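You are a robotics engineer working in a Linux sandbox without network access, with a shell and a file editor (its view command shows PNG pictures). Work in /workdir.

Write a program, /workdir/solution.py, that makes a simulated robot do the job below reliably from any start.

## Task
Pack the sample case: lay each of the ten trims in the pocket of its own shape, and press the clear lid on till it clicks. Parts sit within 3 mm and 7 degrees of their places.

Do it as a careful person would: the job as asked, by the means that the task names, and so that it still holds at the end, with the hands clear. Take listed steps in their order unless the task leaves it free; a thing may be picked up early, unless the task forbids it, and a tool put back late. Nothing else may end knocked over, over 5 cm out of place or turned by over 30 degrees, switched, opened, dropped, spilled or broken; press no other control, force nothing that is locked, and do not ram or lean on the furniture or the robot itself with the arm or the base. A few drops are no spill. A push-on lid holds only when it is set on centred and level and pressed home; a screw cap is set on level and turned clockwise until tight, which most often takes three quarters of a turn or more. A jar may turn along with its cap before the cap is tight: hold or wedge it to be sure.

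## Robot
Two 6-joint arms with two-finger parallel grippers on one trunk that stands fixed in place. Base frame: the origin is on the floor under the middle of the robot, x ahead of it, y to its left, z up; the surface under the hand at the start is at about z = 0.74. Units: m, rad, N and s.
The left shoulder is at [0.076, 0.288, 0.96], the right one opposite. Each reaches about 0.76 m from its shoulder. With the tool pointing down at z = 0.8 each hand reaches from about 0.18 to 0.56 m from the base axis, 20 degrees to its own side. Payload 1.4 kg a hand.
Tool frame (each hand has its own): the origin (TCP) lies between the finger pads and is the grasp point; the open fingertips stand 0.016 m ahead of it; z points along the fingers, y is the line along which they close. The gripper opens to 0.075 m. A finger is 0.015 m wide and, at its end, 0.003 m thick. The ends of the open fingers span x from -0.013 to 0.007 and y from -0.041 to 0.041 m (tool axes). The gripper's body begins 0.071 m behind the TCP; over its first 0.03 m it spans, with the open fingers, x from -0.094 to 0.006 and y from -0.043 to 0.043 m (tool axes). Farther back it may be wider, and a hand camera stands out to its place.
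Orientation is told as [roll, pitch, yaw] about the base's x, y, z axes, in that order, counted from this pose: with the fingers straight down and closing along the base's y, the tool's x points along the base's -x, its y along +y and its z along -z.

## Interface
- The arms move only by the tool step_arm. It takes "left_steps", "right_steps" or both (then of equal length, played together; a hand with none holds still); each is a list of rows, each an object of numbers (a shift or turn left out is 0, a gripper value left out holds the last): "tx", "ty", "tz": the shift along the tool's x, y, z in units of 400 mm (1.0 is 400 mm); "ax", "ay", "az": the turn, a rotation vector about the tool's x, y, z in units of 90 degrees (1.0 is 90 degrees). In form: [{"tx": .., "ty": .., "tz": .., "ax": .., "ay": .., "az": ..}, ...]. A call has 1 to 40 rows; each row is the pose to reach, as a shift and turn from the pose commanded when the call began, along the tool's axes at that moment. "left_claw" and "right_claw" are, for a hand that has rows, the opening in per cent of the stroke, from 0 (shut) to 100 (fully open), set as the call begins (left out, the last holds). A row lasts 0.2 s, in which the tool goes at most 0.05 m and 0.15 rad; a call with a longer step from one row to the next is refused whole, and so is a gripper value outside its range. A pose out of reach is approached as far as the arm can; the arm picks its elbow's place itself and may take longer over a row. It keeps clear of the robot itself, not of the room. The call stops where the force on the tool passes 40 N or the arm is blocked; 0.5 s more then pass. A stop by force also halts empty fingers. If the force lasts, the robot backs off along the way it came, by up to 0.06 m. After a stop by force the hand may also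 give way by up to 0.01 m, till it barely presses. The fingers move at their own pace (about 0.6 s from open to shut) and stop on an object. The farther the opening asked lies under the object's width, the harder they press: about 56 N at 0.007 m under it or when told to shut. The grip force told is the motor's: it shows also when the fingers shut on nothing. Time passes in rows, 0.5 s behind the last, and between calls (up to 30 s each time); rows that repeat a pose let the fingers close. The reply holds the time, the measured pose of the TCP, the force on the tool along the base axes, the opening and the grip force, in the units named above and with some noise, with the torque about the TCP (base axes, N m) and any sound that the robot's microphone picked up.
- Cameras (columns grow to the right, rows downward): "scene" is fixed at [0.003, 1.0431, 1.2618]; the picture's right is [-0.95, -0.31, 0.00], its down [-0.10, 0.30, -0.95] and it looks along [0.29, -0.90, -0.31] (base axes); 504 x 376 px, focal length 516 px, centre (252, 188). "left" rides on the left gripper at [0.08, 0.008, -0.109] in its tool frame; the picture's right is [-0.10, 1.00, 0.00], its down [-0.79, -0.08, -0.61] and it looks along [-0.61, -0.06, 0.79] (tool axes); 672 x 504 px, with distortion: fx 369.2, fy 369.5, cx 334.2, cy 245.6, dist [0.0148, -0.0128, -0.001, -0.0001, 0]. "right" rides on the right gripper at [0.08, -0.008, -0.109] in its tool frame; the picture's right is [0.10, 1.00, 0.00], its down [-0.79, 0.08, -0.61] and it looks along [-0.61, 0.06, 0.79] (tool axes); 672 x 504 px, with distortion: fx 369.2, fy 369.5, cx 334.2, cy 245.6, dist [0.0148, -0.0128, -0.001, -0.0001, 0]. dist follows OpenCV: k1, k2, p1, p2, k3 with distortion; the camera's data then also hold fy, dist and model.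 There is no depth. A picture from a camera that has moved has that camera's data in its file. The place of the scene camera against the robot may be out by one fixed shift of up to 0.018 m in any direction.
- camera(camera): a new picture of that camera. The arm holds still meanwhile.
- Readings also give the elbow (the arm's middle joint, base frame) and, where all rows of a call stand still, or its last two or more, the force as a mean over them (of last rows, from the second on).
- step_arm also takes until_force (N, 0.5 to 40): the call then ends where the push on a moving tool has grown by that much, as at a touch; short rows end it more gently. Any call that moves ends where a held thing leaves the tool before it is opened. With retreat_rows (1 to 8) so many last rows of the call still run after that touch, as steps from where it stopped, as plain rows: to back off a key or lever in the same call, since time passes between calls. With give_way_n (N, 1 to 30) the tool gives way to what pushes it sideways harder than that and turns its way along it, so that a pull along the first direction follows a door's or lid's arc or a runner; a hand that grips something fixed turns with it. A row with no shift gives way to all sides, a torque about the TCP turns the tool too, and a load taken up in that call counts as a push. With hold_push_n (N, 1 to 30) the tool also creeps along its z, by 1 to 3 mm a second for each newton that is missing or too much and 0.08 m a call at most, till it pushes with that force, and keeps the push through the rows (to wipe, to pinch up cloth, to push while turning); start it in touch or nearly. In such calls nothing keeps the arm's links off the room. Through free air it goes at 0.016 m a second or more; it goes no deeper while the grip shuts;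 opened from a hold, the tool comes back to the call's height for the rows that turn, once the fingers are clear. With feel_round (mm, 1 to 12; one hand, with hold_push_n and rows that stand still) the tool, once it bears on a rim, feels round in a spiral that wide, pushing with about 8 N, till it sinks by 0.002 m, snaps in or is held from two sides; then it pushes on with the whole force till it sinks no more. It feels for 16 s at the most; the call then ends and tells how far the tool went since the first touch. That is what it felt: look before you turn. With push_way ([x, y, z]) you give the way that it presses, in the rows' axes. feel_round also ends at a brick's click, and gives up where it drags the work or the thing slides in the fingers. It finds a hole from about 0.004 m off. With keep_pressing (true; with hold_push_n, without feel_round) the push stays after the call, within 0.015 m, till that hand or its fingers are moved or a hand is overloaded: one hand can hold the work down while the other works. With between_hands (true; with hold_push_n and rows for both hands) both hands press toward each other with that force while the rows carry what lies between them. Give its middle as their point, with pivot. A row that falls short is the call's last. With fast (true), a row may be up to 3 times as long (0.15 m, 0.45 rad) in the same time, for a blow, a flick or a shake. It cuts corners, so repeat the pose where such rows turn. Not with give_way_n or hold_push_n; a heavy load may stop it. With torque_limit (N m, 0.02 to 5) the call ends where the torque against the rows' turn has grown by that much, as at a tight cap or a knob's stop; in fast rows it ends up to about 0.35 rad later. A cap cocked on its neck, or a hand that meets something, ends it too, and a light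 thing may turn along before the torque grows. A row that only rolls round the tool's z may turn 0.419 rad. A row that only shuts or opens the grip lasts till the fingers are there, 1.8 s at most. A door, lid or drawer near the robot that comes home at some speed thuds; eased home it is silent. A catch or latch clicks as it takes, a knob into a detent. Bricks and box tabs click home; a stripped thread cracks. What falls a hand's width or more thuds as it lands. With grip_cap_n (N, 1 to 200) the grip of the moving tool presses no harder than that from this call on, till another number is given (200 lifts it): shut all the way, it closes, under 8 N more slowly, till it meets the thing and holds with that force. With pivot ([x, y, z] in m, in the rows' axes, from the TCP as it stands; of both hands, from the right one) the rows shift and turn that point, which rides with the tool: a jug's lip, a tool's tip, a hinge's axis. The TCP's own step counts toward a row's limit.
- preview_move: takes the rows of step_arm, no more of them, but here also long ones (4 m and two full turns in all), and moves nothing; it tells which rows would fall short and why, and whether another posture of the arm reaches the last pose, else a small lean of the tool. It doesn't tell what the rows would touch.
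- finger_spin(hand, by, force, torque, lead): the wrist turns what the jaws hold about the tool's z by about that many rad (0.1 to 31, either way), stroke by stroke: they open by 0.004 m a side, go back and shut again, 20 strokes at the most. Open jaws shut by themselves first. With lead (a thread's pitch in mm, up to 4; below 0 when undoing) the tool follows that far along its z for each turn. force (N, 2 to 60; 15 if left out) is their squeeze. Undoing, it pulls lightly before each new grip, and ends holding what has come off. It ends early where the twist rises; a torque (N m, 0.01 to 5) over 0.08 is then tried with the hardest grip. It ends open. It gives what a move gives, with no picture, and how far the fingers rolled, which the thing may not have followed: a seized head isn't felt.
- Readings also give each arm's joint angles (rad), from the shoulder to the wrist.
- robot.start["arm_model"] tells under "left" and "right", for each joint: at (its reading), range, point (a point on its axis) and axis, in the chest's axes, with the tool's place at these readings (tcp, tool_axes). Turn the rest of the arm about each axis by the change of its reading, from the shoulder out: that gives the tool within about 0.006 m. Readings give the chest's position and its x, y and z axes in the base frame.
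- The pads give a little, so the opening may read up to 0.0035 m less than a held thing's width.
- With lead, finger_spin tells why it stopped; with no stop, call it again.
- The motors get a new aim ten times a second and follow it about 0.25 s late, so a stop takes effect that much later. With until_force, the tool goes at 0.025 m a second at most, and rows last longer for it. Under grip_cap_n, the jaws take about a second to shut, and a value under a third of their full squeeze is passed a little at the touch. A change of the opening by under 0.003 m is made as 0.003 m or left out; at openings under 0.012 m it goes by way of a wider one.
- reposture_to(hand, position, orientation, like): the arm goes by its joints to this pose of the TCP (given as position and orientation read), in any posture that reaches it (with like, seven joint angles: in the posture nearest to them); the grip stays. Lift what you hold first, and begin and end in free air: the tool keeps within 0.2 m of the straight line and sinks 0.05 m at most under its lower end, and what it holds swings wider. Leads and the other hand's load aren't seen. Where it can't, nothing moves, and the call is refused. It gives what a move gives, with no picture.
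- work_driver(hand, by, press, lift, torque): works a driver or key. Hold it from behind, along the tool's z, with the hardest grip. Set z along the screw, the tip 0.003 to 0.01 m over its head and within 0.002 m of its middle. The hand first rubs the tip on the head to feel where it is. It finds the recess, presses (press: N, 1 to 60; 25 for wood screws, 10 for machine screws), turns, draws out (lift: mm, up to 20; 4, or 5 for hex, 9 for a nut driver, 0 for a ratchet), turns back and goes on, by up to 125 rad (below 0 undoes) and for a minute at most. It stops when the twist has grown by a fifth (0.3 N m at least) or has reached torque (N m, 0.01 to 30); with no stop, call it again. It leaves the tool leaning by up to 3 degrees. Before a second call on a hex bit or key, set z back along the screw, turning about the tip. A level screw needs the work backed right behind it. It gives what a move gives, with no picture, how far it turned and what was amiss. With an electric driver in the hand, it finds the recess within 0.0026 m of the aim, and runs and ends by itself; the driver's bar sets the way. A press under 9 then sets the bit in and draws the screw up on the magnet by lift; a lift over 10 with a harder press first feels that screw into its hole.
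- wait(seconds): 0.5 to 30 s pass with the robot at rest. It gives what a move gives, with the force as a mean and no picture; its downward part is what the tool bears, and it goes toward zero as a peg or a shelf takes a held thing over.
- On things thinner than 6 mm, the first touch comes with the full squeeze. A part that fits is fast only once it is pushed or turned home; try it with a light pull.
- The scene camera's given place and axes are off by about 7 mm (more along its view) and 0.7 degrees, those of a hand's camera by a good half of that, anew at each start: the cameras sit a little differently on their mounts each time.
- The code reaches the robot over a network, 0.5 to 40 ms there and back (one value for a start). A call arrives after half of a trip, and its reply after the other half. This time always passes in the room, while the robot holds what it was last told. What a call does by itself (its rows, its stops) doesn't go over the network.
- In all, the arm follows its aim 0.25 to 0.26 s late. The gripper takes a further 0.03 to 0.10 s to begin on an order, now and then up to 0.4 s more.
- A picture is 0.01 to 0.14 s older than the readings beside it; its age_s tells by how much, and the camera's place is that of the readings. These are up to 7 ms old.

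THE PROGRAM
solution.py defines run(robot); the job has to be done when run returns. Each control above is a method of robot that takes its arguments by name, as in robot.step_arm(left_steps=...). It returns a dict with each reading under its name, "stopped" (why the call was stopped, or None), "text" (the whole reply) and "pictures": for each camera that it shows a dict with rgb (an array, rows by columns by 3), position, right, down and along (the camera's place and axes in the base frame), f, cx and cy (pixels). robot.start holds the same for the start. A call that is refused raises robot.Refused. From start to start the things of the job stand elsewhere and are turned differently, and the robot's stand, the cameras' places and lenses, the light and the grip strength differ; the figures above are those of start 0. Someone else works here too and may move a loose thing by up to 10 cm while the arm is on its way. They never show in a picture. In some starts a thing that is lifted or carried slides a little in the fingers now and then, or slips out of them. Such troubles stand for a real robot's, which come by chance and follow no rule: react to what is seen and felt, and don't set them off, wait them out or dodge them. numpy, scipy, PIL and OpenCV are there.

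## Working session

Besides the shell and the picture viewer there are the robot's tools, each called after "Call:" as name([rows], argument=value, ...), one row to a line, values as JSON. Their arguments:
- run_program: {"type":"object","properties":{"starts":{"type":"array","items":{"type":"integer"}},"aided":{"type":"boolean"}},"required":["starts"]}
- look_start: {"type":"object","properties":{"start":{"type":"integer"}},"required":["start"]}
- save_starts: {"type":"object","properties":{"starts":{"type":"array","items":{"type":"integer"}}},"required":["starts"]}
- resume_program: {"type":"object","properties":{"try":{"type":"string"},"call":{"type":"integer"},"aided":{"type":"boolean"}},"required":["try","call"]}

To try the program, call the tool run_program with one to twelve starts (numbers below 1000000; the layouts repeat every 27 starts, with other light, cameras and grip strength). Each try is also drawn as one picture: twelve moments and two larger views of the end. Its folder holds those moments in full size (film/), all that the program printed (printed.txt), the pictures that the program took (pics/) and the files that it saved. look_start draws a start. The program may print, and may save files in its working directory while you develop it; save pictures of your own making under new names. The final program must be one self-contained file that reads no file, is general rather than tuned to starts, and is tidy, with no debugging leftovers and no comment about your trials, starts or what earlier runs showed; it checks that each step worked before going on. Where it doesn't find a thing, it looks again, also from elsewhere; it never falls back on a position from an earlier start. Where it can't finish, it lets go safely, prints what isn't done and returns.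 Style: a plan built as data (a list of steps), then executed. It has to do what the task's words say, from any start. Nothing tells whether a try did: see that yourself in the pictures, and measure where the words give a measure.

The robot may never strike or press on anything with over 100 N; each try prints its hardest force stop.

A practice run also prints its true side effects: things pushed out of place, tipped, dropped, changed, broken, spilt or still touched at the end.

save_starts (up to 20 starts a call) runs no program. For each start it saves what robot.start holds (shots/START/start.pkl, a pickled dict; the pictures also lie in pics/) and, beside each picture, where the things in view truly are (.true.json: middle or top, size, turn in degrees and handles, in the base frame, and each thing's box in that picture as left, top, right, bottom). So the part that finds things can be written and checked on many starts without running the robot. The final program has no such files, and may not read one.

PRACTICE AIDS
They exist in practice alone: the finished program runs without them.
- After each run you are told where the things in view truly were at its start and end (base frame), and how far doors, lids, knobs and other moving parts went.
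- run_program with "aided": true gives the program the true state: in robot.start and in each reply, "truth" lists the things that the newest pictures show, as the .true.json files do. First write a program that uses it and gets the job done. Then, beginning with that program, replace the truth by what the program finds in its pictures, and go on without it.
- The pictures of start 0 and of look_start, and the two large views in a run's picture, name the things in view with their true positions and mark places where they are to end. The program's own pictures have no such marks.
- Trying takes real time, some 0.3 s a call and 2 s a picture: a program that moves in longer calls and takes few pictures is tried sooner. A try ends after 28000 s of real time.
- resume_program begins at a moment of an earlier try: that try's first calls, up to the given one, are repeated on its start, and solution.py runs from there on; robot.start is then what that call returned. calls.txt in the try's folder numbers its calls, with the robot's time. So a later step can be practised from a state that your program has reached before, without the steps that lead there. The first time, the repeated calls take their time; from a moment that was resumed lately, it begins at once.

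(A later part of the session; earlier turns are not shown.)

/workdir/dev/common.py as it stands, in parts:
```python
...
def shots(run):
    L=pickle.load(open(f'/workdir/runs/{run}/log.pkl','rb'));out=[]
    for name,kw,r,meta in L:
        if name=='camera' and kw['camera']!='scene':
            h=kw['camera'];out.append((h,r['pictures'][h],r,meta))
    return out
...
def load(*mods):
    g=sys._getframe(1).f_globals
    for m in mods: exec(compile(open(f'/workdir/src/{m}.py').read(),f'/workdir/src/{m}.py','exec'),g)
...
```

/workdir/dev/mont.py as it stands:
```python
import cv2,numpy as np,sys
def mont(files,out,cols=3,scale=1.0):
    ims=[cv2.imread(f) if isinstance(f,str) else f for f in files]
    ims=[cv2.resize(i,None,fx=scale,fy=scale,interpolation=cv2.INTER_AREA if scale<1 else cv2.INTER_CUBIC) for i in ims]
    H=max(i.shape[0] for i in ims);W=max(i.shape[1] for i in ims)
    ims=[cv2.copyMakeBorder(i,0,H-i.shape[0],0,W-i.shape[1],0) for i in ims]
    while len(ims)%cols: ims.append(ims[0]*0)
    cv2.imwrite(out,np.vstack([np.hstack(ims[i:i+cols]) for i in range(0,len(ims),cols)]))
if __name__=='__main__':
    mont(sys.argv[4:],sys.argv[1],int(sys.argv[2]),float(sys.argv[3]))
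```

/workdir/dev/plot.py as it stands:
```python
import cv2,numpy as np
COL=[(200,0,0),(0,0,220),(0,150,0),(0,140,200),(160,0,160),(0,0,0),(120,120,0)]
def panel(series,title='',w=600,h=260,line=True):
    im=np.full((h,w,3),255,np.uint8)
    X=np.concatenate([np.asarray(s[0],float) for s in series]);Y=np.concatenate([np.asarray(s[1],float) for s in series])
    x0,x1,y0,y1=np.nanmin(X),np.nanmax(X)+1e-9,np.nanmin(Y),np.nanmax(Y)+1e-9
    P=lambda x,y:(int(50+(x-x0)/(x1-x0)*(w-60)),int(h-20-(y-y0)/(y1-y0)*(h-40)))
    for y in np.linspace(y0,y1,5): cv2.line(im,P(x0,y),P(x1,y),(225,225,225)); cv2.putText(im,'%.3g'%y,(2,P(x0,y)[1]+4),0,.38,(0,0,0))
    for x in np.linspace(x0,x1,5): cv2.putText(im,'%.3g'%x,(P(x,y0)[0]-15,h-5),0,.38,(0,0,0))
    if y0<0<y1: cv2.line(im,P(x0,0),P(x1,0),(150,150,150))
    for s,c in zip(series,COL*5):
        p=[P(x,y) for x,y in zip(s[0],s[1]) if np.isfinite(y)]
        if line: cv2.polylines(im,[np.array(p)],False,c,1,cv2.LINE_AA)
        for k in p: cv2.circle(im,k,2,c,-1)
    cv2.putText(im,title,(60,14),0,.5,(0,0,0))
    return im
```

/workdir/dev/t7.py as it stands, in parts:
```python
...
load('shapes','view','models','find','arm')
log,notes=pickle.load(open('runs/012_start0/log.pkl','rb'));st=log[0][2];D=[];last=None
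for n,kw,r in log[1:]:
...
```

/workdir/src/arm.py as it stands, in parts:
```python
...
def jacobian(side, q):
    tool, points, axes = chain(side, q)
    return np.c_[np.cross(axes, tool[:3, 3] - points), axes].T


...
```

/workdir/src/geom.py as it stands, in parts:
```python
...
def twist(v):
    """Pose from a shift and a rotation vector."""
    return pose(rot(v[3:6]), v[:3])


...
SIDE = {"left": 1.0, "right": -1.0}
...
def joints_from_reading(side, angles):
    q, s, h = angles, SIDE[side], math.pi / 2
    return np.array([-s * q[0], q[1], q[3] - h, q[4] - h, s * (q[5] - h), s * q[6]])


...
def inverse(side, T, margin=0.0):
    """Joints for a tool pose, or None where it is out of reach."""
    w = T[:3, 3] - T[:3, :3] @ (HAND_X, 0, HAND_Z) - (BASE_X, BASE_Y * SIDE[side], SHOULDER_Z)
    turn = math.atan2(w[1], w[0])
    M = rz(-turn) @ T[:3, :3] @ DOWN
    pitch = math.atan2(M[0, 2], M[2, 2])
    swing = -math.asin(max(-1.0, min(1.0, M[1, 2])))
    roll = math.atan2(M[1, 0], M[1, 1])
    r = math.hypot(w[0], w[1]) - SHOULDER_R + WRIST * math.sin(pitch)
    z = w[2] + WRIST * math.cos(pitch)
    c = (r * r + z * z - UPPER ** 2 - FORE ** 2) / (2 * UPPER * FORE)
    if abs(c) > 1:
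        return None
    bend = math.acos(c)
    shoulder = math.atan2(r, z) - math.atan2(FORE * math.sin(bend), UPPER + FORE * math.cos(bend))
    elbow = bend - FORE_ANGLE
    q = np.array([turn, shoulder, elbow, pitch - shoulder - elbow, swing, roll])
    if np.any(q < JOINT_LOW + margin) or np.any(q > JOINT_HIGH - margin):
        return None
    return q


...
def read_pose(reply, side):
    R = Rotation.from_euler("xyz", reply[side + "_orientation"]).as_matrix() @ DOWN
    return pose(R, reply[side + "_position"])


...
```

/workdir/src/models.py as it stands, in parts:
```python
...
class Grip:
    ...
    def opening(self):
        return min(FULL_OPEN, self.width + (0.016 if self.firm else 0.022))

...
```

Call:
run_program(starts=[0,8], aided=true)

```text
start 0: the program ran to its end; ended at 181 s after 121 calls; force stops 0; side effects: none; picture: runs/015_start0/film.png
truly, at the start (base frame, m): sample case middle [0.33, -0.01, 0.75], turned -90.0 degrees; strap buckle middle [0.515, 0.177, 0.746], turned 119.0 degrees; round ring middle [0.385, -0.207, 0.745], turned 162.0 degrees; wedge cord lock middle [0.29, -0.184, 0.746], turned 99.0 degrees; strap slider middle [0.602, 0.2, 0.745], turned -86.0 degrees; triangle ring middle [0.314, -0.24, 0.745], turned -133.0 degrees; oval cord lock middle [0.587, 0.124, 0.746], turned 111.0 degrees; strap hook middle [0.495, -0.252, 0.745], turned 153.0 degrees; half-round ring middle [0.634, -0.012, 0.745], turned -41.0 degrees; ladder lock middle [0.616, -0.229, 0.745], turned -61.0 degrees; bell cord end middle [0.219, 0.065, 0.747], turned -86.0 degrees; sample case lid middle [0.484, -0.016, 0.764], turned -90.0 degrees; drum hood middle [0.285, -0.337, 0.75], turned -90.0 degrees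; baffle ring middle [0.38, -0.36, 0.749], turned -90.0 degrees; separator drum middle [0.471, -0.358, 0.776], turned -140.0 degrees; blue toggle button middle [0.324, 0.301, 0.759], turned -90.0 degrees
truly, at the end (base frame, m): sample case middle [0.33, -0.01, 0.75], turned -90.0 degrees; strap buckle middle [0.515, 0.177, 0.746], turned 119.0 degrees; round ring middle [0.385, -0.207, 0.745], turned 162.0 degrees; wedge cord lock middle [0.29, -0.184, 0.746], turned 99.0 degrees; strap slider middle [0.602, 0.2, 0.745], turned -86.0 degrees; triangle ring middle [0.314, -0.24, 0.745], turned -133.0 degrees; oval cord lock middle [0.587, 0.124, 0.746], turned 111.0 degrees; strap hook middle [0.495, -0.252, 0.745], turned 153.0 degrees; half-round ring middle [0.634, -0.012, 0.745], turned -41.0 degrees; ladder lock middle [0.616, -0.229, 0.745], turned -61.0 degrees; bell cord end middle [0.219, 0.065, 0.747], turned -86.0 degrees; sample case lid middle [0.33, -0.01, 0.776], turned -90.0 degrees; toggle spring middle [0.28, 0.472, 0.753], turned -90.0 degrees; toggle spring middle [0.28, 0.508, 0.753], turned -90.0 degrees; toggle spring middle [0.28, 0.436, 0.753], turned -90.0 degrees; spring holder middle [0.28, 0.49, 0.744], turned -90.0 degrees

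start 8: the program ran to its end; ended at 196 s after 125 calls; force stops 0; side effects: none; picture: runs/015_start8/film.png
truly, at the start (base frame, m): sample case middle [0.28, 0.04, 0.75], turned -90.0 degrees; strap buckle middle [0.427, 0.289, 0.746], turned -42.0 degrees; round ring middle [0.408, -0.206, 0.745], turned -10.0 degrees; wedge cord lock middle [0.567, -0.227, 0.746], turned 161.0 degrees; strap slider middle [0.264, 0.221, 0.745], turned -99.0 degrees; triangle ring middle [0.277, -0.155, 0.745], turned 44.0 degrees; oval cord lock middle [0.338, 0.273, 0.746], turned -32.0 degrees; strap hook middle [0.203, -0.157, 0.745], turned 43.0 degrees; half-round ring middle [0.201, 0.232, 0.745], turned 128.0 degrees; ladder lock middle [0.485, -0.111, 0.745], turned 111.0 degrees; bell cord end middle [0.542, 0.046, 0.747], turned 19.0 degrees; sample case lid middle [0.441, 0.079, 0.764], turned -91.0 degrees; blue toggle button middle [0.274, 0.351, 0.759], turned -90.0 degrees; red toggle button middle [0.226, 0.351, 0.759], turned -90.0 degrees; drum hood middle [0.235, -0.287, 0.75], turned -90.0 degrees; baffle ring middle [0.33, -0.31, 0.749], turned -90.0 degrees
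truly, at the end (base frame, m): sample case middle [0.28, 0.04, 0.75], turned -90.0 degrees; strap buckle middle [0.427, 0.289, 0.746], turned -42.0 degrees; round ring middle [0.408, -0.206, 0.745], turned -10.0 degrees; wedge cord lock middle [0.567, -0.227, 0.746], turned 161.0 degrees; strap slider middle [0.264, 0.221, 0.745], turned -99.0 degrees; triangle ring middle [0.277, -0.155, 0.745], turned 44.0 degrees; oval cord lock middle [0.338, 0.273, 0.746], turned -32.0 degrees; strap hook middle [0.203, -0.157, 0.745], turned 43.0 degrees; half-round ring middle [0.201, 0.232, 0.745], turned 128.0 degrees; ladder lock middle [0.485, -0.111, 0.745], turned 111.0 degrees; bell cord end middle [0.542, 0.046, 0.747], turned 19.0 degrees; sample case lid middle [0.28, 0.04, 0.776], turned -90.0 degrees; yellow toggle button middle [0.274, 0.399, 0.759], turned -90.0 degrees; green toggle button middle [0.226, 0.399, 0.759], turned -90.0 degrees; separator base middle [0.345, -0.505, 0.779], turned -90.0 degrees; small thumb nut middle [0.208, -0.515, 0.747], turned -90.0 degrees
```

```bash
cd /workdir; for n in 0 8; do tail -n +13 runs/015_start$n/dbg.txt | cut -c1-520; cat runs/015_start$n/printed.txt | tail -5; done
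```

```text
99s c82 p26 MOVE right 10 90 direct 0.5248
128s c85 p27   refit lid 0.86 0.86 0.69 [-1 0.2 -1 0.6 5.2 -1.2]
132s c87 p27   landed [0 -0.2 -0.1] dq [0 -3 6 -5 -3 -7] lag [9 27 14 -14 -11 -9]
132s c88 p28   refit lid 0.94 0.94 0.61 [-0.7 0.3 0.4 6 -0.8 1]
136s c90 p28   landed [0 0.1 1.1] dq [-1 -6 7 -4 2 -1] lag [9 33 7 -10 -13 -8]
137s c92 p28   gripped 0.0157 0.016 56.5
142s c97 p29   held 0.9 0.65 0.42 [0.6 0.1 0.3 1.7 -1.3 0.6]
142s c97 p29   case 0.93 878 [0 0 -0.8 -1.4 0.7 -0.4]
142s c97 p29   off [-19.4 16.9 48.4 40 18.1 5.9] 2.9 2.1 -1.8
146s c99 p29   landed [-2.7 -3 -4.2] dq [-1 3 14 -7 1 -4] lag [10 21 6 -12 -15 -12]
146s c100 p30   held 0.87 0.54 0.42 [0.1 0 -0.1 -1.4 -1.2 1.1]
146s c100 p30   case 0.95 888 [-0.4 0.3 -0.6 -1.1 1.2 1.8]
146s c100 p30   off [-4.2 3.6 17 6.8 6.6 -6.9] 0.4 -0.9 -0.2
150s c102 p30   landed [-0.1 0.6 2.6] dq [0 -2 -9 14 2 1] lag [10 23 15 -26 -17 -12]
150s c103 p31   held 0.85 0.49 0.42 [0.2 -0.1 -0.2 -0.9 -0.9 -2.1]
150s c103 p31   case 0.89 804 [0.4 0 -0.7 -1.2 1.1 0.2]
150s c103 p31   off [0.7 0.3 3.2 1 -0.4 -1.6] 0.7 -0.8 4.3
150s c103 p31 time: 149.6 | left_position: [0.2615, 0.505, 1.0688] | left_orientation: [-0.014, -0.401, 0.81] | left_contact_force: [0.9, 0.7, -0.4] | left_mean force: [0.8, 0.54, 0.34] | left_torque: [0.01, -0.03, 0.03] | left_width: 0.0749 | left_grasp_force: 0.1 | left_joint angles: [-0.801, -0.089, 0.0, 1.559
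153s c104 p31 6 None time: 152.6 right_position: [0.3278, -0.0115, 0.8] right_orientation: [0.04, -0.197, 1.578] right_contact_force: [1.6, -1.3, 7.1] right_mean force: [1.13, -0.26, 5.66] right_torque: [0.12, 0.39, 0.05] right_width: 0.0157 right_grasp_force: 56.2 right joints allow a turn about the tool's z of: [2.967, -1.222]
153s c105 p32   held 0.83 0.49 0.43 [-0.1 -0.1 -0.3 -2 6.5 -1.8]
153s c105 p32   case 0.92 828 [-0.1 -0.1 -0.8 -1.4 0.7 0.1]
153s c105 p32   off [0.9 0.3 2.8 -1.2 4.7 -4.6] 1.6 -1.3 7.1
156s c106 p32 12 None time: 155.6 right_position: [0.3278, -0.011, 0.7993] right_orientation: [0.039, -0.197, 1.576] right_contact_force: [1.0, -1.7, 12.2] right_mean force: [1.12, -0.91, 10.07] right_torque: [0.0, 0.46, 0.08] right_width: 0.0157 right_grasp_force: 56.0 right joints allow a turn about the tool's z of: [2.967, -1.222]
156s c107 p33   held 0.8 0.49 0.43 [-0.1 0.1 0 2.2 1.4 -0.3]
156s c107 p33   case 0.9 814 [-0.3 -0.1 -1.3 -1.6 0.6 0.2]
156s c107 p33   off [0.9 0.3 2.8 0.1 6 -6] 1 -1.7 12.2
158s c108 p33 20 None time: 158.5 right_position: [0.328, -0.0109, 0.7984] right_orientation: [0.036, -0.195, 1.574] right_contact_force: [-0.1, -2.4, 19.3] right_mean force: [0.23, -1.65, 16.93] right_torque: [-0.01, 0.45, 0.11] right_width: 0.0157 right_grasp_force: 56.0 right joints allow a turn about the tool's z of: [2.967, -1.222]
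158s c109 p34   held 0.84 0.42 0.42 [0.2 0.1 0.1 2.3 -5.5 0.8]
158s c109 p34   case 0.92 838 [-0.1 0 -2.2 -1.6 0.1 -0.2]
158s c109 p34   off [1.2 0 2.7 0.1 0.4 -7.6] -0.1 -2.4 19.3
162s c110 p34 28 None time: 161.5 right_position: [0.328, -0.0109, 0.7967] right_orientation: [0.037, -0.194, 1.572] right_contact_force: [-2.6, -3.9, 26.2] right_mean force: [-1.26, -3.82, 24.67] right_torque: [0.16, 0.46, 0.16] right_width: 0.0157 right_grasp_force: 56.1 right joints allow a turn about the tool's z of: [2.967, -1.222] heard: snap
162s c111 p35   held 0.83 0.5 0.43 [-0.1 0.1 -0.2 3.5 3.1 0.5]
162s c111 p35   case 0.93 845 [-0.6 -0.3 -3 -2.9 -0.2 0.2]
162s c111 p35   off [0.5 0 1.7 1.5 5.3 -8.8] -2.6 -3.9 26.2
163s c112 p35 time: 163.1 | left_position: [0.2612, 0.5049, 1.0689] | left_orientation: [-0.014, -0.401, 0.81] | left_contact_force: [-0.1, -0.3, 0.7] | left_mean force: [1.07, 0.44, 0.27] | left_torque: [0.02, -0.03, 0.04] | left_width: 0.0749 | left_grasp_force: 0.1 | left_joint angles: [-0.801, -0.091, 0.0, 1.56, 1.271, 1.56, 0.007] | left_elbow: [0.0569, 0.2969, 1.2229] | right_position: [0.3381, -0.0081, 0.7921] | right_orientation: [-0.011, -0.197, 1.578] | right_contact_force: [-1.2, -2.9, 24.2] | right_mean
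165s c114 p35 time: 165.3 | left_position: [0.2611, 0.5048, 1.0689] | left_orientation: [-0.014, -0.401, 0.81] | left_contact_force: [0.8, 1.0, -0.4] | left_torque: [-0.01, -0.04, 0.0] | left_width: 0.0749 | left_grasp_force: 0.1 | left_joint angles: [-0.801, -0.091, 0.0, 1.56, 1.271, 1.56, 0.007] | left_elbow: [0.0569, 0.2969, 1.2229] | right_position: [0.3293, -0.0195, 0.7954] | right_orientation: [0.033, -0.157, 1.569] | right_contact_force: [-0.3, -0.1, -0.1] | right_torque: [0.01, -0.04, 0.0] | right_width: 0.
165s c114 p35 lag after reposture [1.1892 -1.0755 1.1207 -3.4909 2.0992 -0.0788]
170s c116 p35   landed [-1.4 -1.2 -1.8] dq [1 -4 13 -10 -4 -8] lag [7 28 7 -9 -10 -8]
174s c118 p35   landed [1.2 0.1 0.7] dq [-4 3 -8 7 5 8] lag [11 25 14 -15 -15 -15]
174s c119 p36   case 0.89 952 [0.9 0.1 -0.9 -1.4 0.3 -0.6]
174s c119 p36 lid 0.9749 [0.2367 0.0512 1.7259 0.8331 7.827 -7.9857]
98s c82 p26 MOVE left 0 90 direct 0.0002
142s c89 p27   refit lid 0.97 0.97 0.72 [-0.8 -1 0.5 -3 -5.2 -4.4]
147s c91 p27   landed [-2 -0.5 -2.1] dq [-1 -4 14 -11 -6 2] lag [-8 28 6 -8 -8 14]
147s c92 p28   refit lid 0.93 0.79 0.61 [1.2 0.2 -0.2 -1.4 0.1 2.2]
151s c94 p28   landed [0.6 -1.9 0.9] dq [-4 7 -16 11 7 4] lag [-4 21 22 -19 -15 10]
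152s c96 p28   gripped 0.0155 0.016 56.1
156s c101 p29   held 0.98 0.67 0.4 [-0.4 0.1 0.9 0.1 2.6 -2.4]
156s c101 p29   case 0.93 813 [-1.2 1.7 0.3 2.7 0.6 2.1]
156s c101 p29   off [17.8 9.8 49.4 21.6 -26.4 -9.2] 2.1 -3.1 -2.3
160s c103 p29   landed [-2.8 0.7 -5.4] dq [1 9 9 -11 -12 1] lag [-10 15 11 -8 -2 15]
160s c104 p30   held 0.99 0.65 0.4 [0 0 0 0 -0.4 0.5]
160s c104 p30   case 0.94 785 [0.8 -0.6 0.6 1.8 -1.5 -1.6]
160s c104 p30   off [1.1 0.8 16.1 12.9 0 5] 0.1 0.8 0
164s c106 p30   landed [-2.4 -0.3 3.1] dq [-6 -11 4 6 4 7] lag [-4 25 7 -15 -5 8]
164s c107 p31   held 0.99 0.66 0.4 [0 0 0 0.2 0.7 -0.6]
164s c107 p31   case 0.88 696 [-0.1 0 0.6 1.6 -1.3 -1.8]
164s c107 p31   off [-0.3 0.2 4 -5.2 -0.4 0.6] 1.1 0.4 2.2
164s c107 p31 time: 163.9 | left_position: [0.278, 0.0357, 0.8022] | left_orientation: [0.024, -0.002, -1.571] | left_contact_force: [1.1, 0.4, 2.2] | left_mean force: [1.03, 0.26, 2.0] | left_torque: [0.03, 0.23, -0.09] | left_width: 0.0155 | left_grasp_force: 56.1 | left_joint angles: [0.963, 0.574, 0.0, 1.82, 
167s c108 p31 6 None time: 166.9 left_position: [0.2776, 0.0359, 0.8014] left_orientation: [0.022, 0.0, -1.571] left_contact_force: [1.5, -0.4, 6.8] left_mean force: [1.35, 0.49, 5.09] left_torque: [0.18, 0.55, 0.02] left_width: 0.0155 left_grasp_force: 56.7 left joints allow a turn about the tool's z of: [1.396, -2.793]
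167s c109 p32   held 0.99 0.66 0.4 [0 0 0 1.4 -0.5 -0.3]
167s c109 p32   case 0.88 699 [0 -0.2 0.2 2.2 -1.8 0]
167s c109 p32   off [-0.2 0.6 3.6 -2.1 -1.5 0.2] 1.5 -0.4 6.8
170s c110 p32 12 None time: 169.8 left_position: [0.2776, 0.0359, 0.8006] left_orientation: [0.024, 0.0, -1.571] left_contact_force: [0.3, 0.1, 12.8] left_mean force: [1.24, 0.24, 10.4] left_torque: [0.1, 0.54, -0.04] left_width: 0.0155 left_grasp_force: 55.6 left joints allow a turn about the tool's z of: [1.396, -2.793]
170s c111 p33   held 0.99 0.65 0.4 [0 0.2 0 4.3 -0.4 -0.3]
170s c111 p33   case 0.89 702 [0 0 -0.3 2.5 -1.4 0.1]
170s c111 p33   off [-0.2 0.6 3.2 1.8 -2.6 -0.2] 0.3 0.1 12.8
173s c112 p33 20 None time: 172.8 left_position: [0.2776, 0.0357, 0.7999] left_orientation: [0.024, 0.002, -1.571] left_contact_force: [-1.0, 1.5, 19.2] left_mean force: [0.05, 1.11, 17.26] left_torque: [-0.01, 0.48, -0.02] left_width: 0.0155 left_grasp_force: 56.0 left joints allow a turn about the tool's z of: [1.396, -2.793]
173s c113 p34   held 0.99 0.63 0.4 [0 0 0 0.5 -0.3 -0.2]
173s c113 p34   case 0.9 708 [0 -0.6 -1 1.3 -1 -0.5]
173s c113 p34   off [-0.2 0.5 3.1 0.9 -3.1 -0.5] -1 1.5 19.2
176s c114 p34 28 None time: 175.8 left_position: [0.2776, 0.0356, 0.7985] left_orientation: [0.026, 0.003, -1.571] left_contact_force: [-2.2, 2.9, 26.6] left_mean force: [-1.25, 2.9, 24.95] left_torque: [-0.47, 0.46, -0.02] left_width: 0.0155 left_grasp_force: 55.9 left joints allow a turn about the tool's z of: [1.396, -2.793] heard: snap
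176s c115 p35   held 0.96 0.63 0.4 [-0.1 0.2 0 5.5 3.1 -0.4]
176s c115 p35   case 0.89 699 [0.4 -0.5 -1.6 1 -1 -1]
176s c115 p35   off [-0.3 0.1 2.2 2.7 -2.1 0] -2.2 2.9 26.6
179s c116 p35 time: 178.6 | left_position: [0.279, 0.0367, 0.8009] | left_orientation: [0.028, 0.004, -1.569] | left_contact_force: [-0.3, 0.4, -0.9] | left_mean force: [-0.08, 0.07, 0.19] | left_torque: [0.01, -0.02, -0.07] | left_width: 0.0445 | left_grasp_force: 0.0 | left_joint angles: [0.962, 0.579, 0.0, 1.82, 0.73, 1.597, -0.607] | left_elbow: [0.154, 0.1652, 1.1809] | right_position: [0.2575, -0.4996, 1.07] | right_orientation: [0.003, -0.398, -0.784] | right_contact_force: [-1.2, -0.7, 1.0] | right_mean for
181s c118 p35 time: 180.8 | left_position: [0.274, 0.0429, 0.8006] | left_orientation: [0.007, 0.033, -1.571] | left_contact_force: [-0.3, 0.1, 0.7] | left_torque: [0.02, 0.0, -0.04] | left_width: 0.0445 | left_grasp_force: 0.1 | left_joint angles: [0.963, 0.585, 0.0, 1.819, 0.763, 1.595, -0.607] | left_elbow: [0.1541, 0.164, 1.18] | right_position: [0.2574, -0.4996, 1.07] | right_orientation: [0.003, -0.398, -0.784] | right_contact_force: [0.4, 0.6, 0.8] | right_torque: [0.06, 0.04, 0.06] | right_width: 0.075 | ri
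181s c118 p35 lag after reposture [-0.5169 -1.861 0.327 0.2046 -1.2752 -0.1367]
185s c120 p35   landed [-2 -0.5 -2.8] dq [-3 9 0 0 -4 3] lag [-6 15 20 -19 -10 13]
189s c122 p35   landed [0.5 0.2 0.7] dq [1 -1 -1 0 2 3] lag [-7 17 21 -20 -12 9]
189s c123 p36   case 0.89 927 [-0.5 1.4 0.1 0.1 -2.1 2.2]
189s c123 p36 lid 0.9958 [-0.4036 0.0989 2.0723 1.8784 1.1832 0.3954]
```

View /workdir/runs/015_start0/film.png

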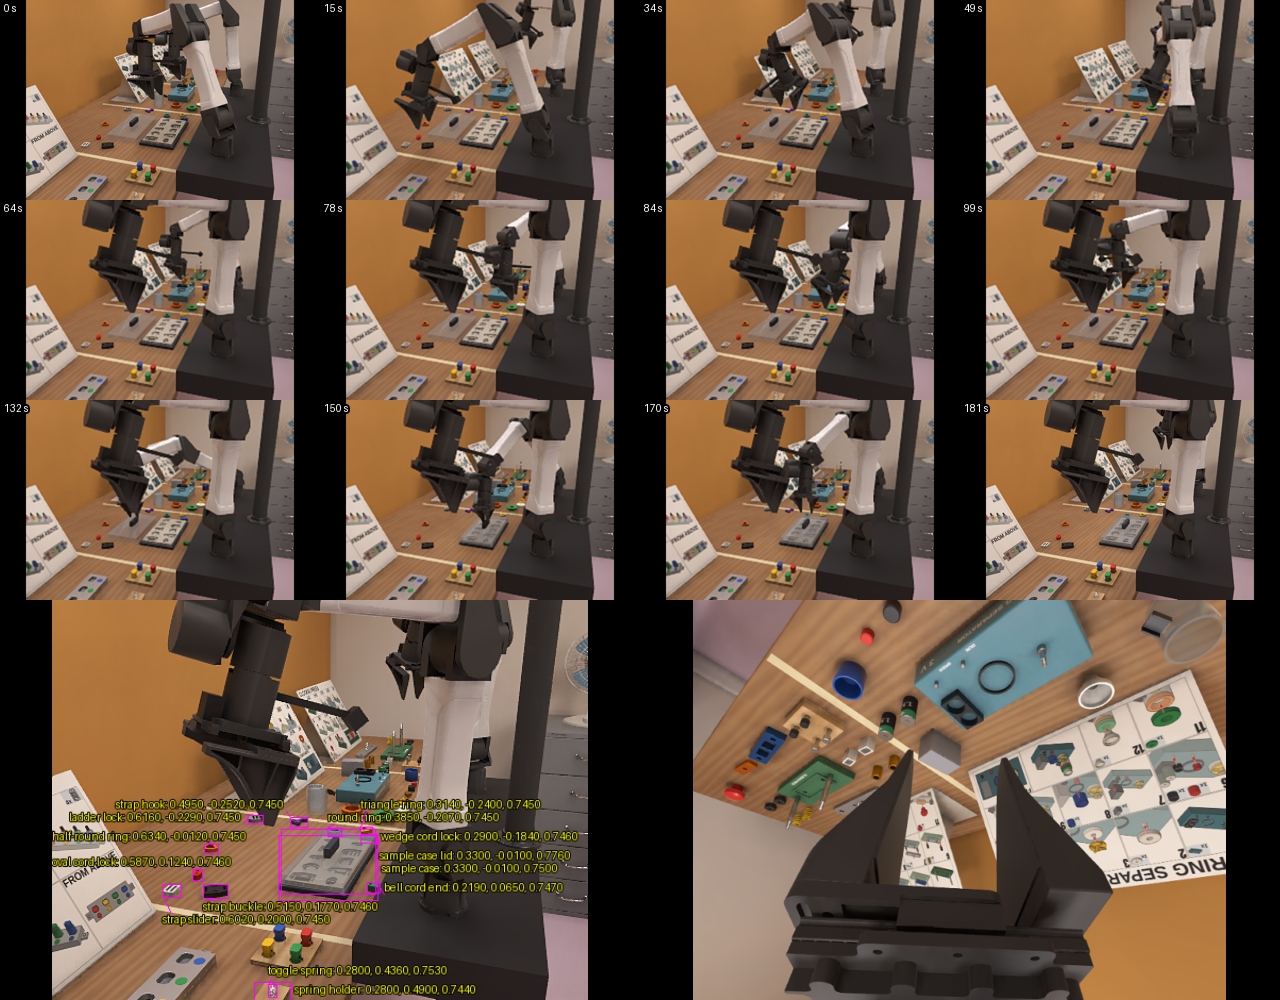

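```bash
cd /workdir
cat > dev/t8.py <<'E'
from common import *
log,notes=pickle.load(open(f'runs/{sys.argv[1]}/log.pkl','rb'))
for i in map(int,sys.argv[2].split(',')):
    n,kw,r=log[i]; side=sys.argv[3]; other='left' if side=='right' else 'right'
    print('---',i,n,{k:(len(v) if isinstance(v,list) else v) for k,v in kw.items()}); print(' | '.join(l for l in r['text'].split('\n') if not l.startswith((other,'chest',side+'_j',side+'_e',side+' joints')))[:700])
E
python dev/t8.py 015_start0 110,112,113,114 right; python dev/t8.py 015_start8 114,116,117,118 left; python -c "
import pickle;L,_=pickle.load(open('runs/015_start8/log.pkl','rb'));print(L[114][2].keys(), L[114][2].get('heard'))"
```

```text
--- 110 step_arm {'right_steps': 12, 'hold_push_n': 28, 'push_way': 3}
time: 161.5 | right_position: [0.328, -0.0109, 0.7967] | right_orientation: [0.037, -0.194, 1.572] | right_contact_force: [-2.6, -3.9, 26.2] | right_mean force: [-1.26, -3.82, 24.67] | right_torque: [0.16, 0.46, 0.16] | right_width: 0.0157 | right_grasp_force: 56.1 | heard: snap
--- 112 step_arm {'right_steps': 4, 'right_claw': 60}
time: 163.1 | right_position: [0.3381, -0.0081, 0.7921] | right_orientation: [-0.011, -0.197, 1.578] | right_contact_force: [-1.2, -2.9, 24.2] | right_mean force: [-0.84, -3.28, 23.71] | right_torque: [-0.15, 0.55, 0.14] | right_width: 0.0445 | right_grasp_force: 0.0
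--- 113 step_arm {'right_steps': 5}
time: 164.6 | right_position: [0.3291, -0.0185, 0.7955] | right_orientation: [0.032, -0.16, 1.571] | right_contact_force: [0.1, -1.1, -1.3] | right_torque: [0.0, -0.04, 0.02] | right_width: 0.0445 | right_grasp_force: 0.1
--- 114 reposture_to {'hand': 'right', 'position': 3, 'orientation': 3}
time: 165.3 | right_position: [0.3293, -0.0195, 0.7954] | right_orientation: [0.033, -0.157, 1.569] | right_contact_force: [-0.3, -0.1, -0.1] | right_torque: [0.01, -0.04, 0.0] | right_width: 0.0445 | right_grasp_force: 0.0
--- 114 step_arm {'left_steps': 12, 'hold_push_n': 28, 'push_way': 3}
time: 175.8 | left_position: [0.2776, 0.0356, 0.7985] | left_orientation: [0.026, 0.003, -1.571] | left_contact_force: [-2.2, 2.9, 26.6] | left_mean force: [-1.25, 2.9, 24.95] | left_torque: [-0.47, 0.46, -0.02] | left_width: 0.0155 | left_grasp_force: 55.9 | heard: snap
--- 116 step_arm {'left_steps': 4, 'left_claw': 60}
time: 178.6 | left_position: [0.279, 0.0367, 0.8009] | left_orientation: [0.028, 0.004, -1.569] | left_contact_force: [-0.3, 0.4, -0.9] | left_mean force: [-0.08, 0.07, 0.19] | left_torque: [0.01, -0.02, -0.07] | left_width: 0.0445 | left_grasp_force: 0.0
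--- 117 step_arm {'left_steps': 5}
time: 180.1 | left_position: [0.2738, 0.0426, 0.8011] | left_orientation: [0.005, 0.032, -1.571] | left_contact_force: [2.2, -0.5, -1.9] | left_torque: [0.02, -0.05, -0.02] | left_width: 0.0445 | left_grasp_force: 0.0
--- 118 reposture_to {'hand': 'left', 'position': 3, 'orientation': 3}
time: 180.8 | left_position: [0.274, 0.0429, 0.8006] | left_orientation: [0.007, 0.033, -1.571] | left_contact_force: [-0.3, 0.1, 0.7] | left_torque: [0.02, 0.0, -0.04] | left_width: 0.0445 | left_grasp_force: 0.1
dict_keys(['stopped', 'text', 'time', 'left_position', 'left_orientation', 'left_contact_force', 'left_mean force', 'left_torque', 'left_width', 'left_grasp_force', 'left_joint angles', 'left_elbow', 'right_position', 'right_orientation', 'right_contact_force', 'right_mean force', 'right_torque', 'right_width', 'right_grasp_force', 'right_joint angles', 'right_elbow', "left joints allow a turn about the tool's z of", 'chest position', 'chest axes', 'heard', 'truth', 'pictures']) snap
```

```bash
cd /workdir; cat > dev/stiff.py <<'E'
from common import *
load('shapes','view','models','find','arm')
X=[];Y=[]
for run in ('015_start0','015_start8','013_start0','013_start7','012_start0'):
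    log,_=pickle.load(open(f'runs/{run}/log.pkl','rb'))
    aim={s:read_pose(log[0][2],s) for s in SIDE};units=np.repeat((0.4,math.pi/2),3)
    for n,kw,r in log[1:]:
        if n!='step_arm': continue
        if 'hold_push_n' in kw or r['stopped'] or 'out of reach' in r['text']: break
        for s in SIDE:
            if s+'_steps' in kw:
                row=kw[s+'_steps'][-1];aim[s]=aim[s]@twist(np.array([row.get(k,0) for k in ('tx','ty','tz','ax','ay','az')])*units)
                q=joints_from_reading(s,r[s+'_joint angles']);qa=inverse(s,aim[s])
                if qa is None or s+'_mean force' not in r: continue
                w=np.r_[r[s+'_mean force'],r[s+'_torque']];X.append(qa-q);Y.append(-jacobian(s,q).T@w)
X=np.array(X);Y=np.array(Y);print(len(X))
for j in range(6):
    k=(X[:,j]@Y[:,j])/(X[:,j]@X[:,j]);print(j,'K %.1f'%k,'corr %.2f'%np.corrcoef(X[:,j],Y[:,j])[0,1],np.polyfit(X[:,j],Y[:,j],1))
E
python dev/stiff.py
```

```text
477
0 K 17.8 corr 0.75 [17.764  0.006]
1 K 10.9 corr 0.27 [6.949 0.115]
2 K 34.3 corr 0.77 [38.84  -0.136]
3 K -4.3 corr -0.43 [-18.846  -0.264]
4 K 7.2 corr 0.77 [7.249 0.011]
5 K 4.4 corr 0.69 [ 4.353 -0.001]
```

```bash
cd /workdir; cat dev/lay.py dev/layouts.py
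```

```text
from common import *
load('shapes','view','models','find','arm','calib','bench','plan')
L=pickle.load(open('/workdir/out/layouts.pkl','rb'))
def fake_arms(rng):
    arms=[]
    for s in SIDE:
        a=Arm.__new__(Arm);a.side=s;e=ERROR_MEAN.copy();e[3:6]=rng.normal(0,1,3)*(.04,.02,.04);e[9]=.255*e[3];a.errors=e;arms.append(a)
    return arms
def bench_of(n):
    T=L[n];b=Bench();b.relief[:]=0;b.relief[b.POINTS[...,0]<.15]=.06
    b.case=tpose(T['sample case'],.761)
    for p in TRIMS+[LID]: b.loose[p]=tpose(T['sample case lid' if p is LID else p.name])
    names={p.name for p in TRIMS}|{'sample case','sample case lid'}
    for k,t in T.items():
        if k not in names:
            c=apply(tpose(t),box(np.array(t['size'])*-500,np.array(t['size'])*500))
            cv2.fillConvexPoly(b.relief,cv2.convexHull(np.round(b.cells(c)).astype(np.int32)),t['foot_top_z'][1]-.74+.005)
    b.corners=b.blocks()
    return b
def rad(P): return min(np.hypot(P[0,3]-.06,P[1,3]-y) for y in (.3,-.3))
if __name__=='__main__':
  for n in [int(a) for a in sys.argv[1:]]:
    b=bench_of(n);arms=fake_arms(np.random.default_rng(n));t0=time.time();out=''
    todo=sorted(TRIMS,key=lambda p:rad(b.loose[p]))+[LID];fails=[]
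    for p in todo:
        s=''
        for k in range(3):
            m=Planner(b,arms,p).next_move(b.loose[p])
            if not m: s+='X';b2=copy.copy(b);b2.loose={p:b.loose[p]};fails.append((p.name,float(round(rad(b.loose[p]),3)),bool(Planner(b,arms,p).takes(b.loose[p])),bool(Planner(b2,arms,p).takes(b.loose[p]))));break
            s+='%s%d'%(m.hold.arm.side[0],round(np.degrees(m.hold.lean)))
            if m.seat is not None: del b.loose[p];b.packed[p]=m.seat;break
            b.loose[p]=m.place
        out+=s+' '
    print(n,out,fails,'%.0fs'%(time.time()-t0),flush=True)
import json,glob,pickle,cv2,numpy as np
ims=[]
for s in range(27):
    T={}
    for f in glob.glob(f'shots/{s}/pics/*.true.json'):
        for t in json.load(open(f))['things']: T[t['name']]=t
    d=pickle.load(open(f'shots/{s}/start.pkl','rb'))
    im=np.full((280,400,3),255,np.uint8)
    P=lambda x,y:(int(200-y*330),int(280-x*330))
    for n,t in T.items():
        c=np.array(t['centre'][:2]);a=np.radians(t['yaw']);R=np.array([[np.cos(a),-np.sin(a)],[np.sin(a),np.cos(a)]])
        q=[c+R@(np.array(k)*t['size'][:2]/2) for k in [(1,1),(1,-1),(-1,-1),(-1,1)]]
        col=(0,0,0) if n=='sample case' else (255,0,0) if 'lid' in n else (0,0,255) if any(k in n for k in['strap','cord','ladder','round ring','triangle']) else (0,160,0)
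        cv2.polylines(im,[np.array([P(*p) for p in q])],True,col)
    for h in ('left','right'): cv2.circle(im,P(*d[h+'_position'][:2]),3,(0,0,0),-1)
    for y in(.3,-.3): cv2.circle(im,P(.06,y),5,(0,0,0),1)
    cv2.putText(im,str(s),(5,20),0,.6,(0,0,0)); cv2.rectangle(im,(0,0),(399,279),(128,128,128))
    ims.append(im)
    c=T['sample case'];l=T.get('sample case lid')
    tr=[t for n,t in T.items() if any(k in n for k in['strap','cord','ladder','round ring','triangle'])]
    print(s,c['centre'],c['yaw'],l and l['centre'],l and l['yaw'],len(tr),'maxreach %.3f'%max(min(np.hypot(t['centre'][0]-.06,t['centre'][1]-y) for y in(.3,-.3)) for t in tr),'min %.3f'%min(min(np.hypot(t['centre'][0]-.06,t['centre'][1]-y) for y in(.3,-.3)) for t in tr),np.round(d['left_position'],2),np.round(d['right_position'],2),d['chest position'],c['foot_top_z'], d['pictures']['scene']['position'],d['pictures']['left']['f'])
ims.append(ims[0]*0+255)
cv2.imwrite('out/layouts.png',np.vstack([np.hstack(ims[i*4:i*4+4]) for i in range(7)]))
```

```bash
cd /workdir; export OMP_NUM_THREADS=1; (python dev/lay.py 0 1 2 3 4 5 6 7 8 9 10 11 12 13 > /tmp/l1.txt 2>&1 &) ; python dev/lay.py 14 15 16 17 18 19 20 21 22 23 24 25 26 > /tmp/l2.txt 2>&1; sleep 20; cat /tmp/l1.txt /tmp/l2.txt
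```

```text
0 l0 r0 r-24 r0 r0 l10l0 l20 l20 r-24 r41r0 r10  [] 8s
1 r-12 l-12 r-12 r10 l0 r10 l10 r20 l28 r41r0 r61r0  [] 12s
2 l-12 l0 l0 l0 l10 l0 l0 l28l0 r41r10 r51l0 l0  [] 9s
3 l-12 l28 r20 r10 l0 r10 l0 l20 r35 l35 l61l0  [] 6s
4 l-12 l-12 l-12 r-12 r0 l10 l20l0 l20 r28r0 X r28  [('wedge cord lock', 0.674, False, True)] 9s
5 r-24 l-12 l0 r0 l-12 l0 l0 r20 r28 l35l0 r46l0  [] 10s
6 l-12 r0l-24 l0 l-12 l0 l0 r0 r10 r35l-12 r46r10 l0  [] 6s
7 r0 l-12 r0 r10r0 l20 l20 r20r0 l28 r35 r41r0 X  [('lid', 0.721, False, False)] 23s
8 l-24l0 r-24r0 l-12 l0 l-12 r0 l0 r0 r10 l28 l0  [] 9s
9 l-12 l0 r0 l-24 l0 l0 r10 r35 l46l10 l41l0 l0  [] 9s
10 l-24l0 l-24 l0 l-24 r10 r-12 l0l0 l28l0 r28r0 r41r0 l35  [] 12s
11 l0 r0 r10 l0 r20 l-12 r28 r51r10 X X r35  [('strap slider', 0.69, False, True), ('bell cord end', 0.727, False, False)] 9s
12 l-24 l0 r-24l0 l0 l0 l0 r-12 r0 r28 r51r0 l20  [] 6s
13 r-24 r0 r0 r0 l0 r10 r20 r-12 l20 r51r0 r56r0  [] 9s
14 r-24r0 r0 r-12l0 l20 r0 l20 l0 r28 r35r0 l35 r41r0  [] 22s
15 l-12 l0 l0 r10 l0 l0 r28 l20 l51l0 X l51l10  [('strap hook', 0.697, False, False)] 9s
16 l-24 l0 r10 r28 l-12 r28 l0 l35l-12 r41l0 X l0  [('ladder lock', 0.7, False, False)] 6s
17 l-12 l0 l0 l0 l0 l10 r10l0 l0 l28 r35r10 l51l0  [] 8s
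18 r-24r0 r-24r0 l-12 r0 l-24l0 r0 l0 l0 l20 r0 r35  [] 11s
19 l-24l0 l-12 r0 l0 r-24r0 r0 l0 r10 r20r0 r41r0 l-12  [] 12s
20 l-24l0 l-12 r-12 r0 l-24 l0 r0 l0 l0 r28 l35  [] 10s
21 r0 l0 l0 l-12 l0 r0 l0 r0 l10 r0 r35  [] 7s
22 r0 r0 r0 l0 l0 l10 r35r0 r51r0 l51l10 X r0  [('round ring', 0.688, False, True)] 29s
23 l0 r10 l20 l0 l0 r35 l10 l20 r28 X l46l0  [('strap hook', 0.661, False, False)] 8s
24 l-12 l20 l0 l0 l-12 l0 r28 r28r10 l41l0 X l51l10  [('strap hook', 0.715, False, False)] 8s
25 l-12l0 r0 l0 r0 l0 l0 r0 l10 r35 X l-12  [('strap hook', 0.664, False, False)] 13s
26 l0 r0 r0 l0 r0 l0 l20 r-12 l46l10 r46r0 r28  [] 11s
```

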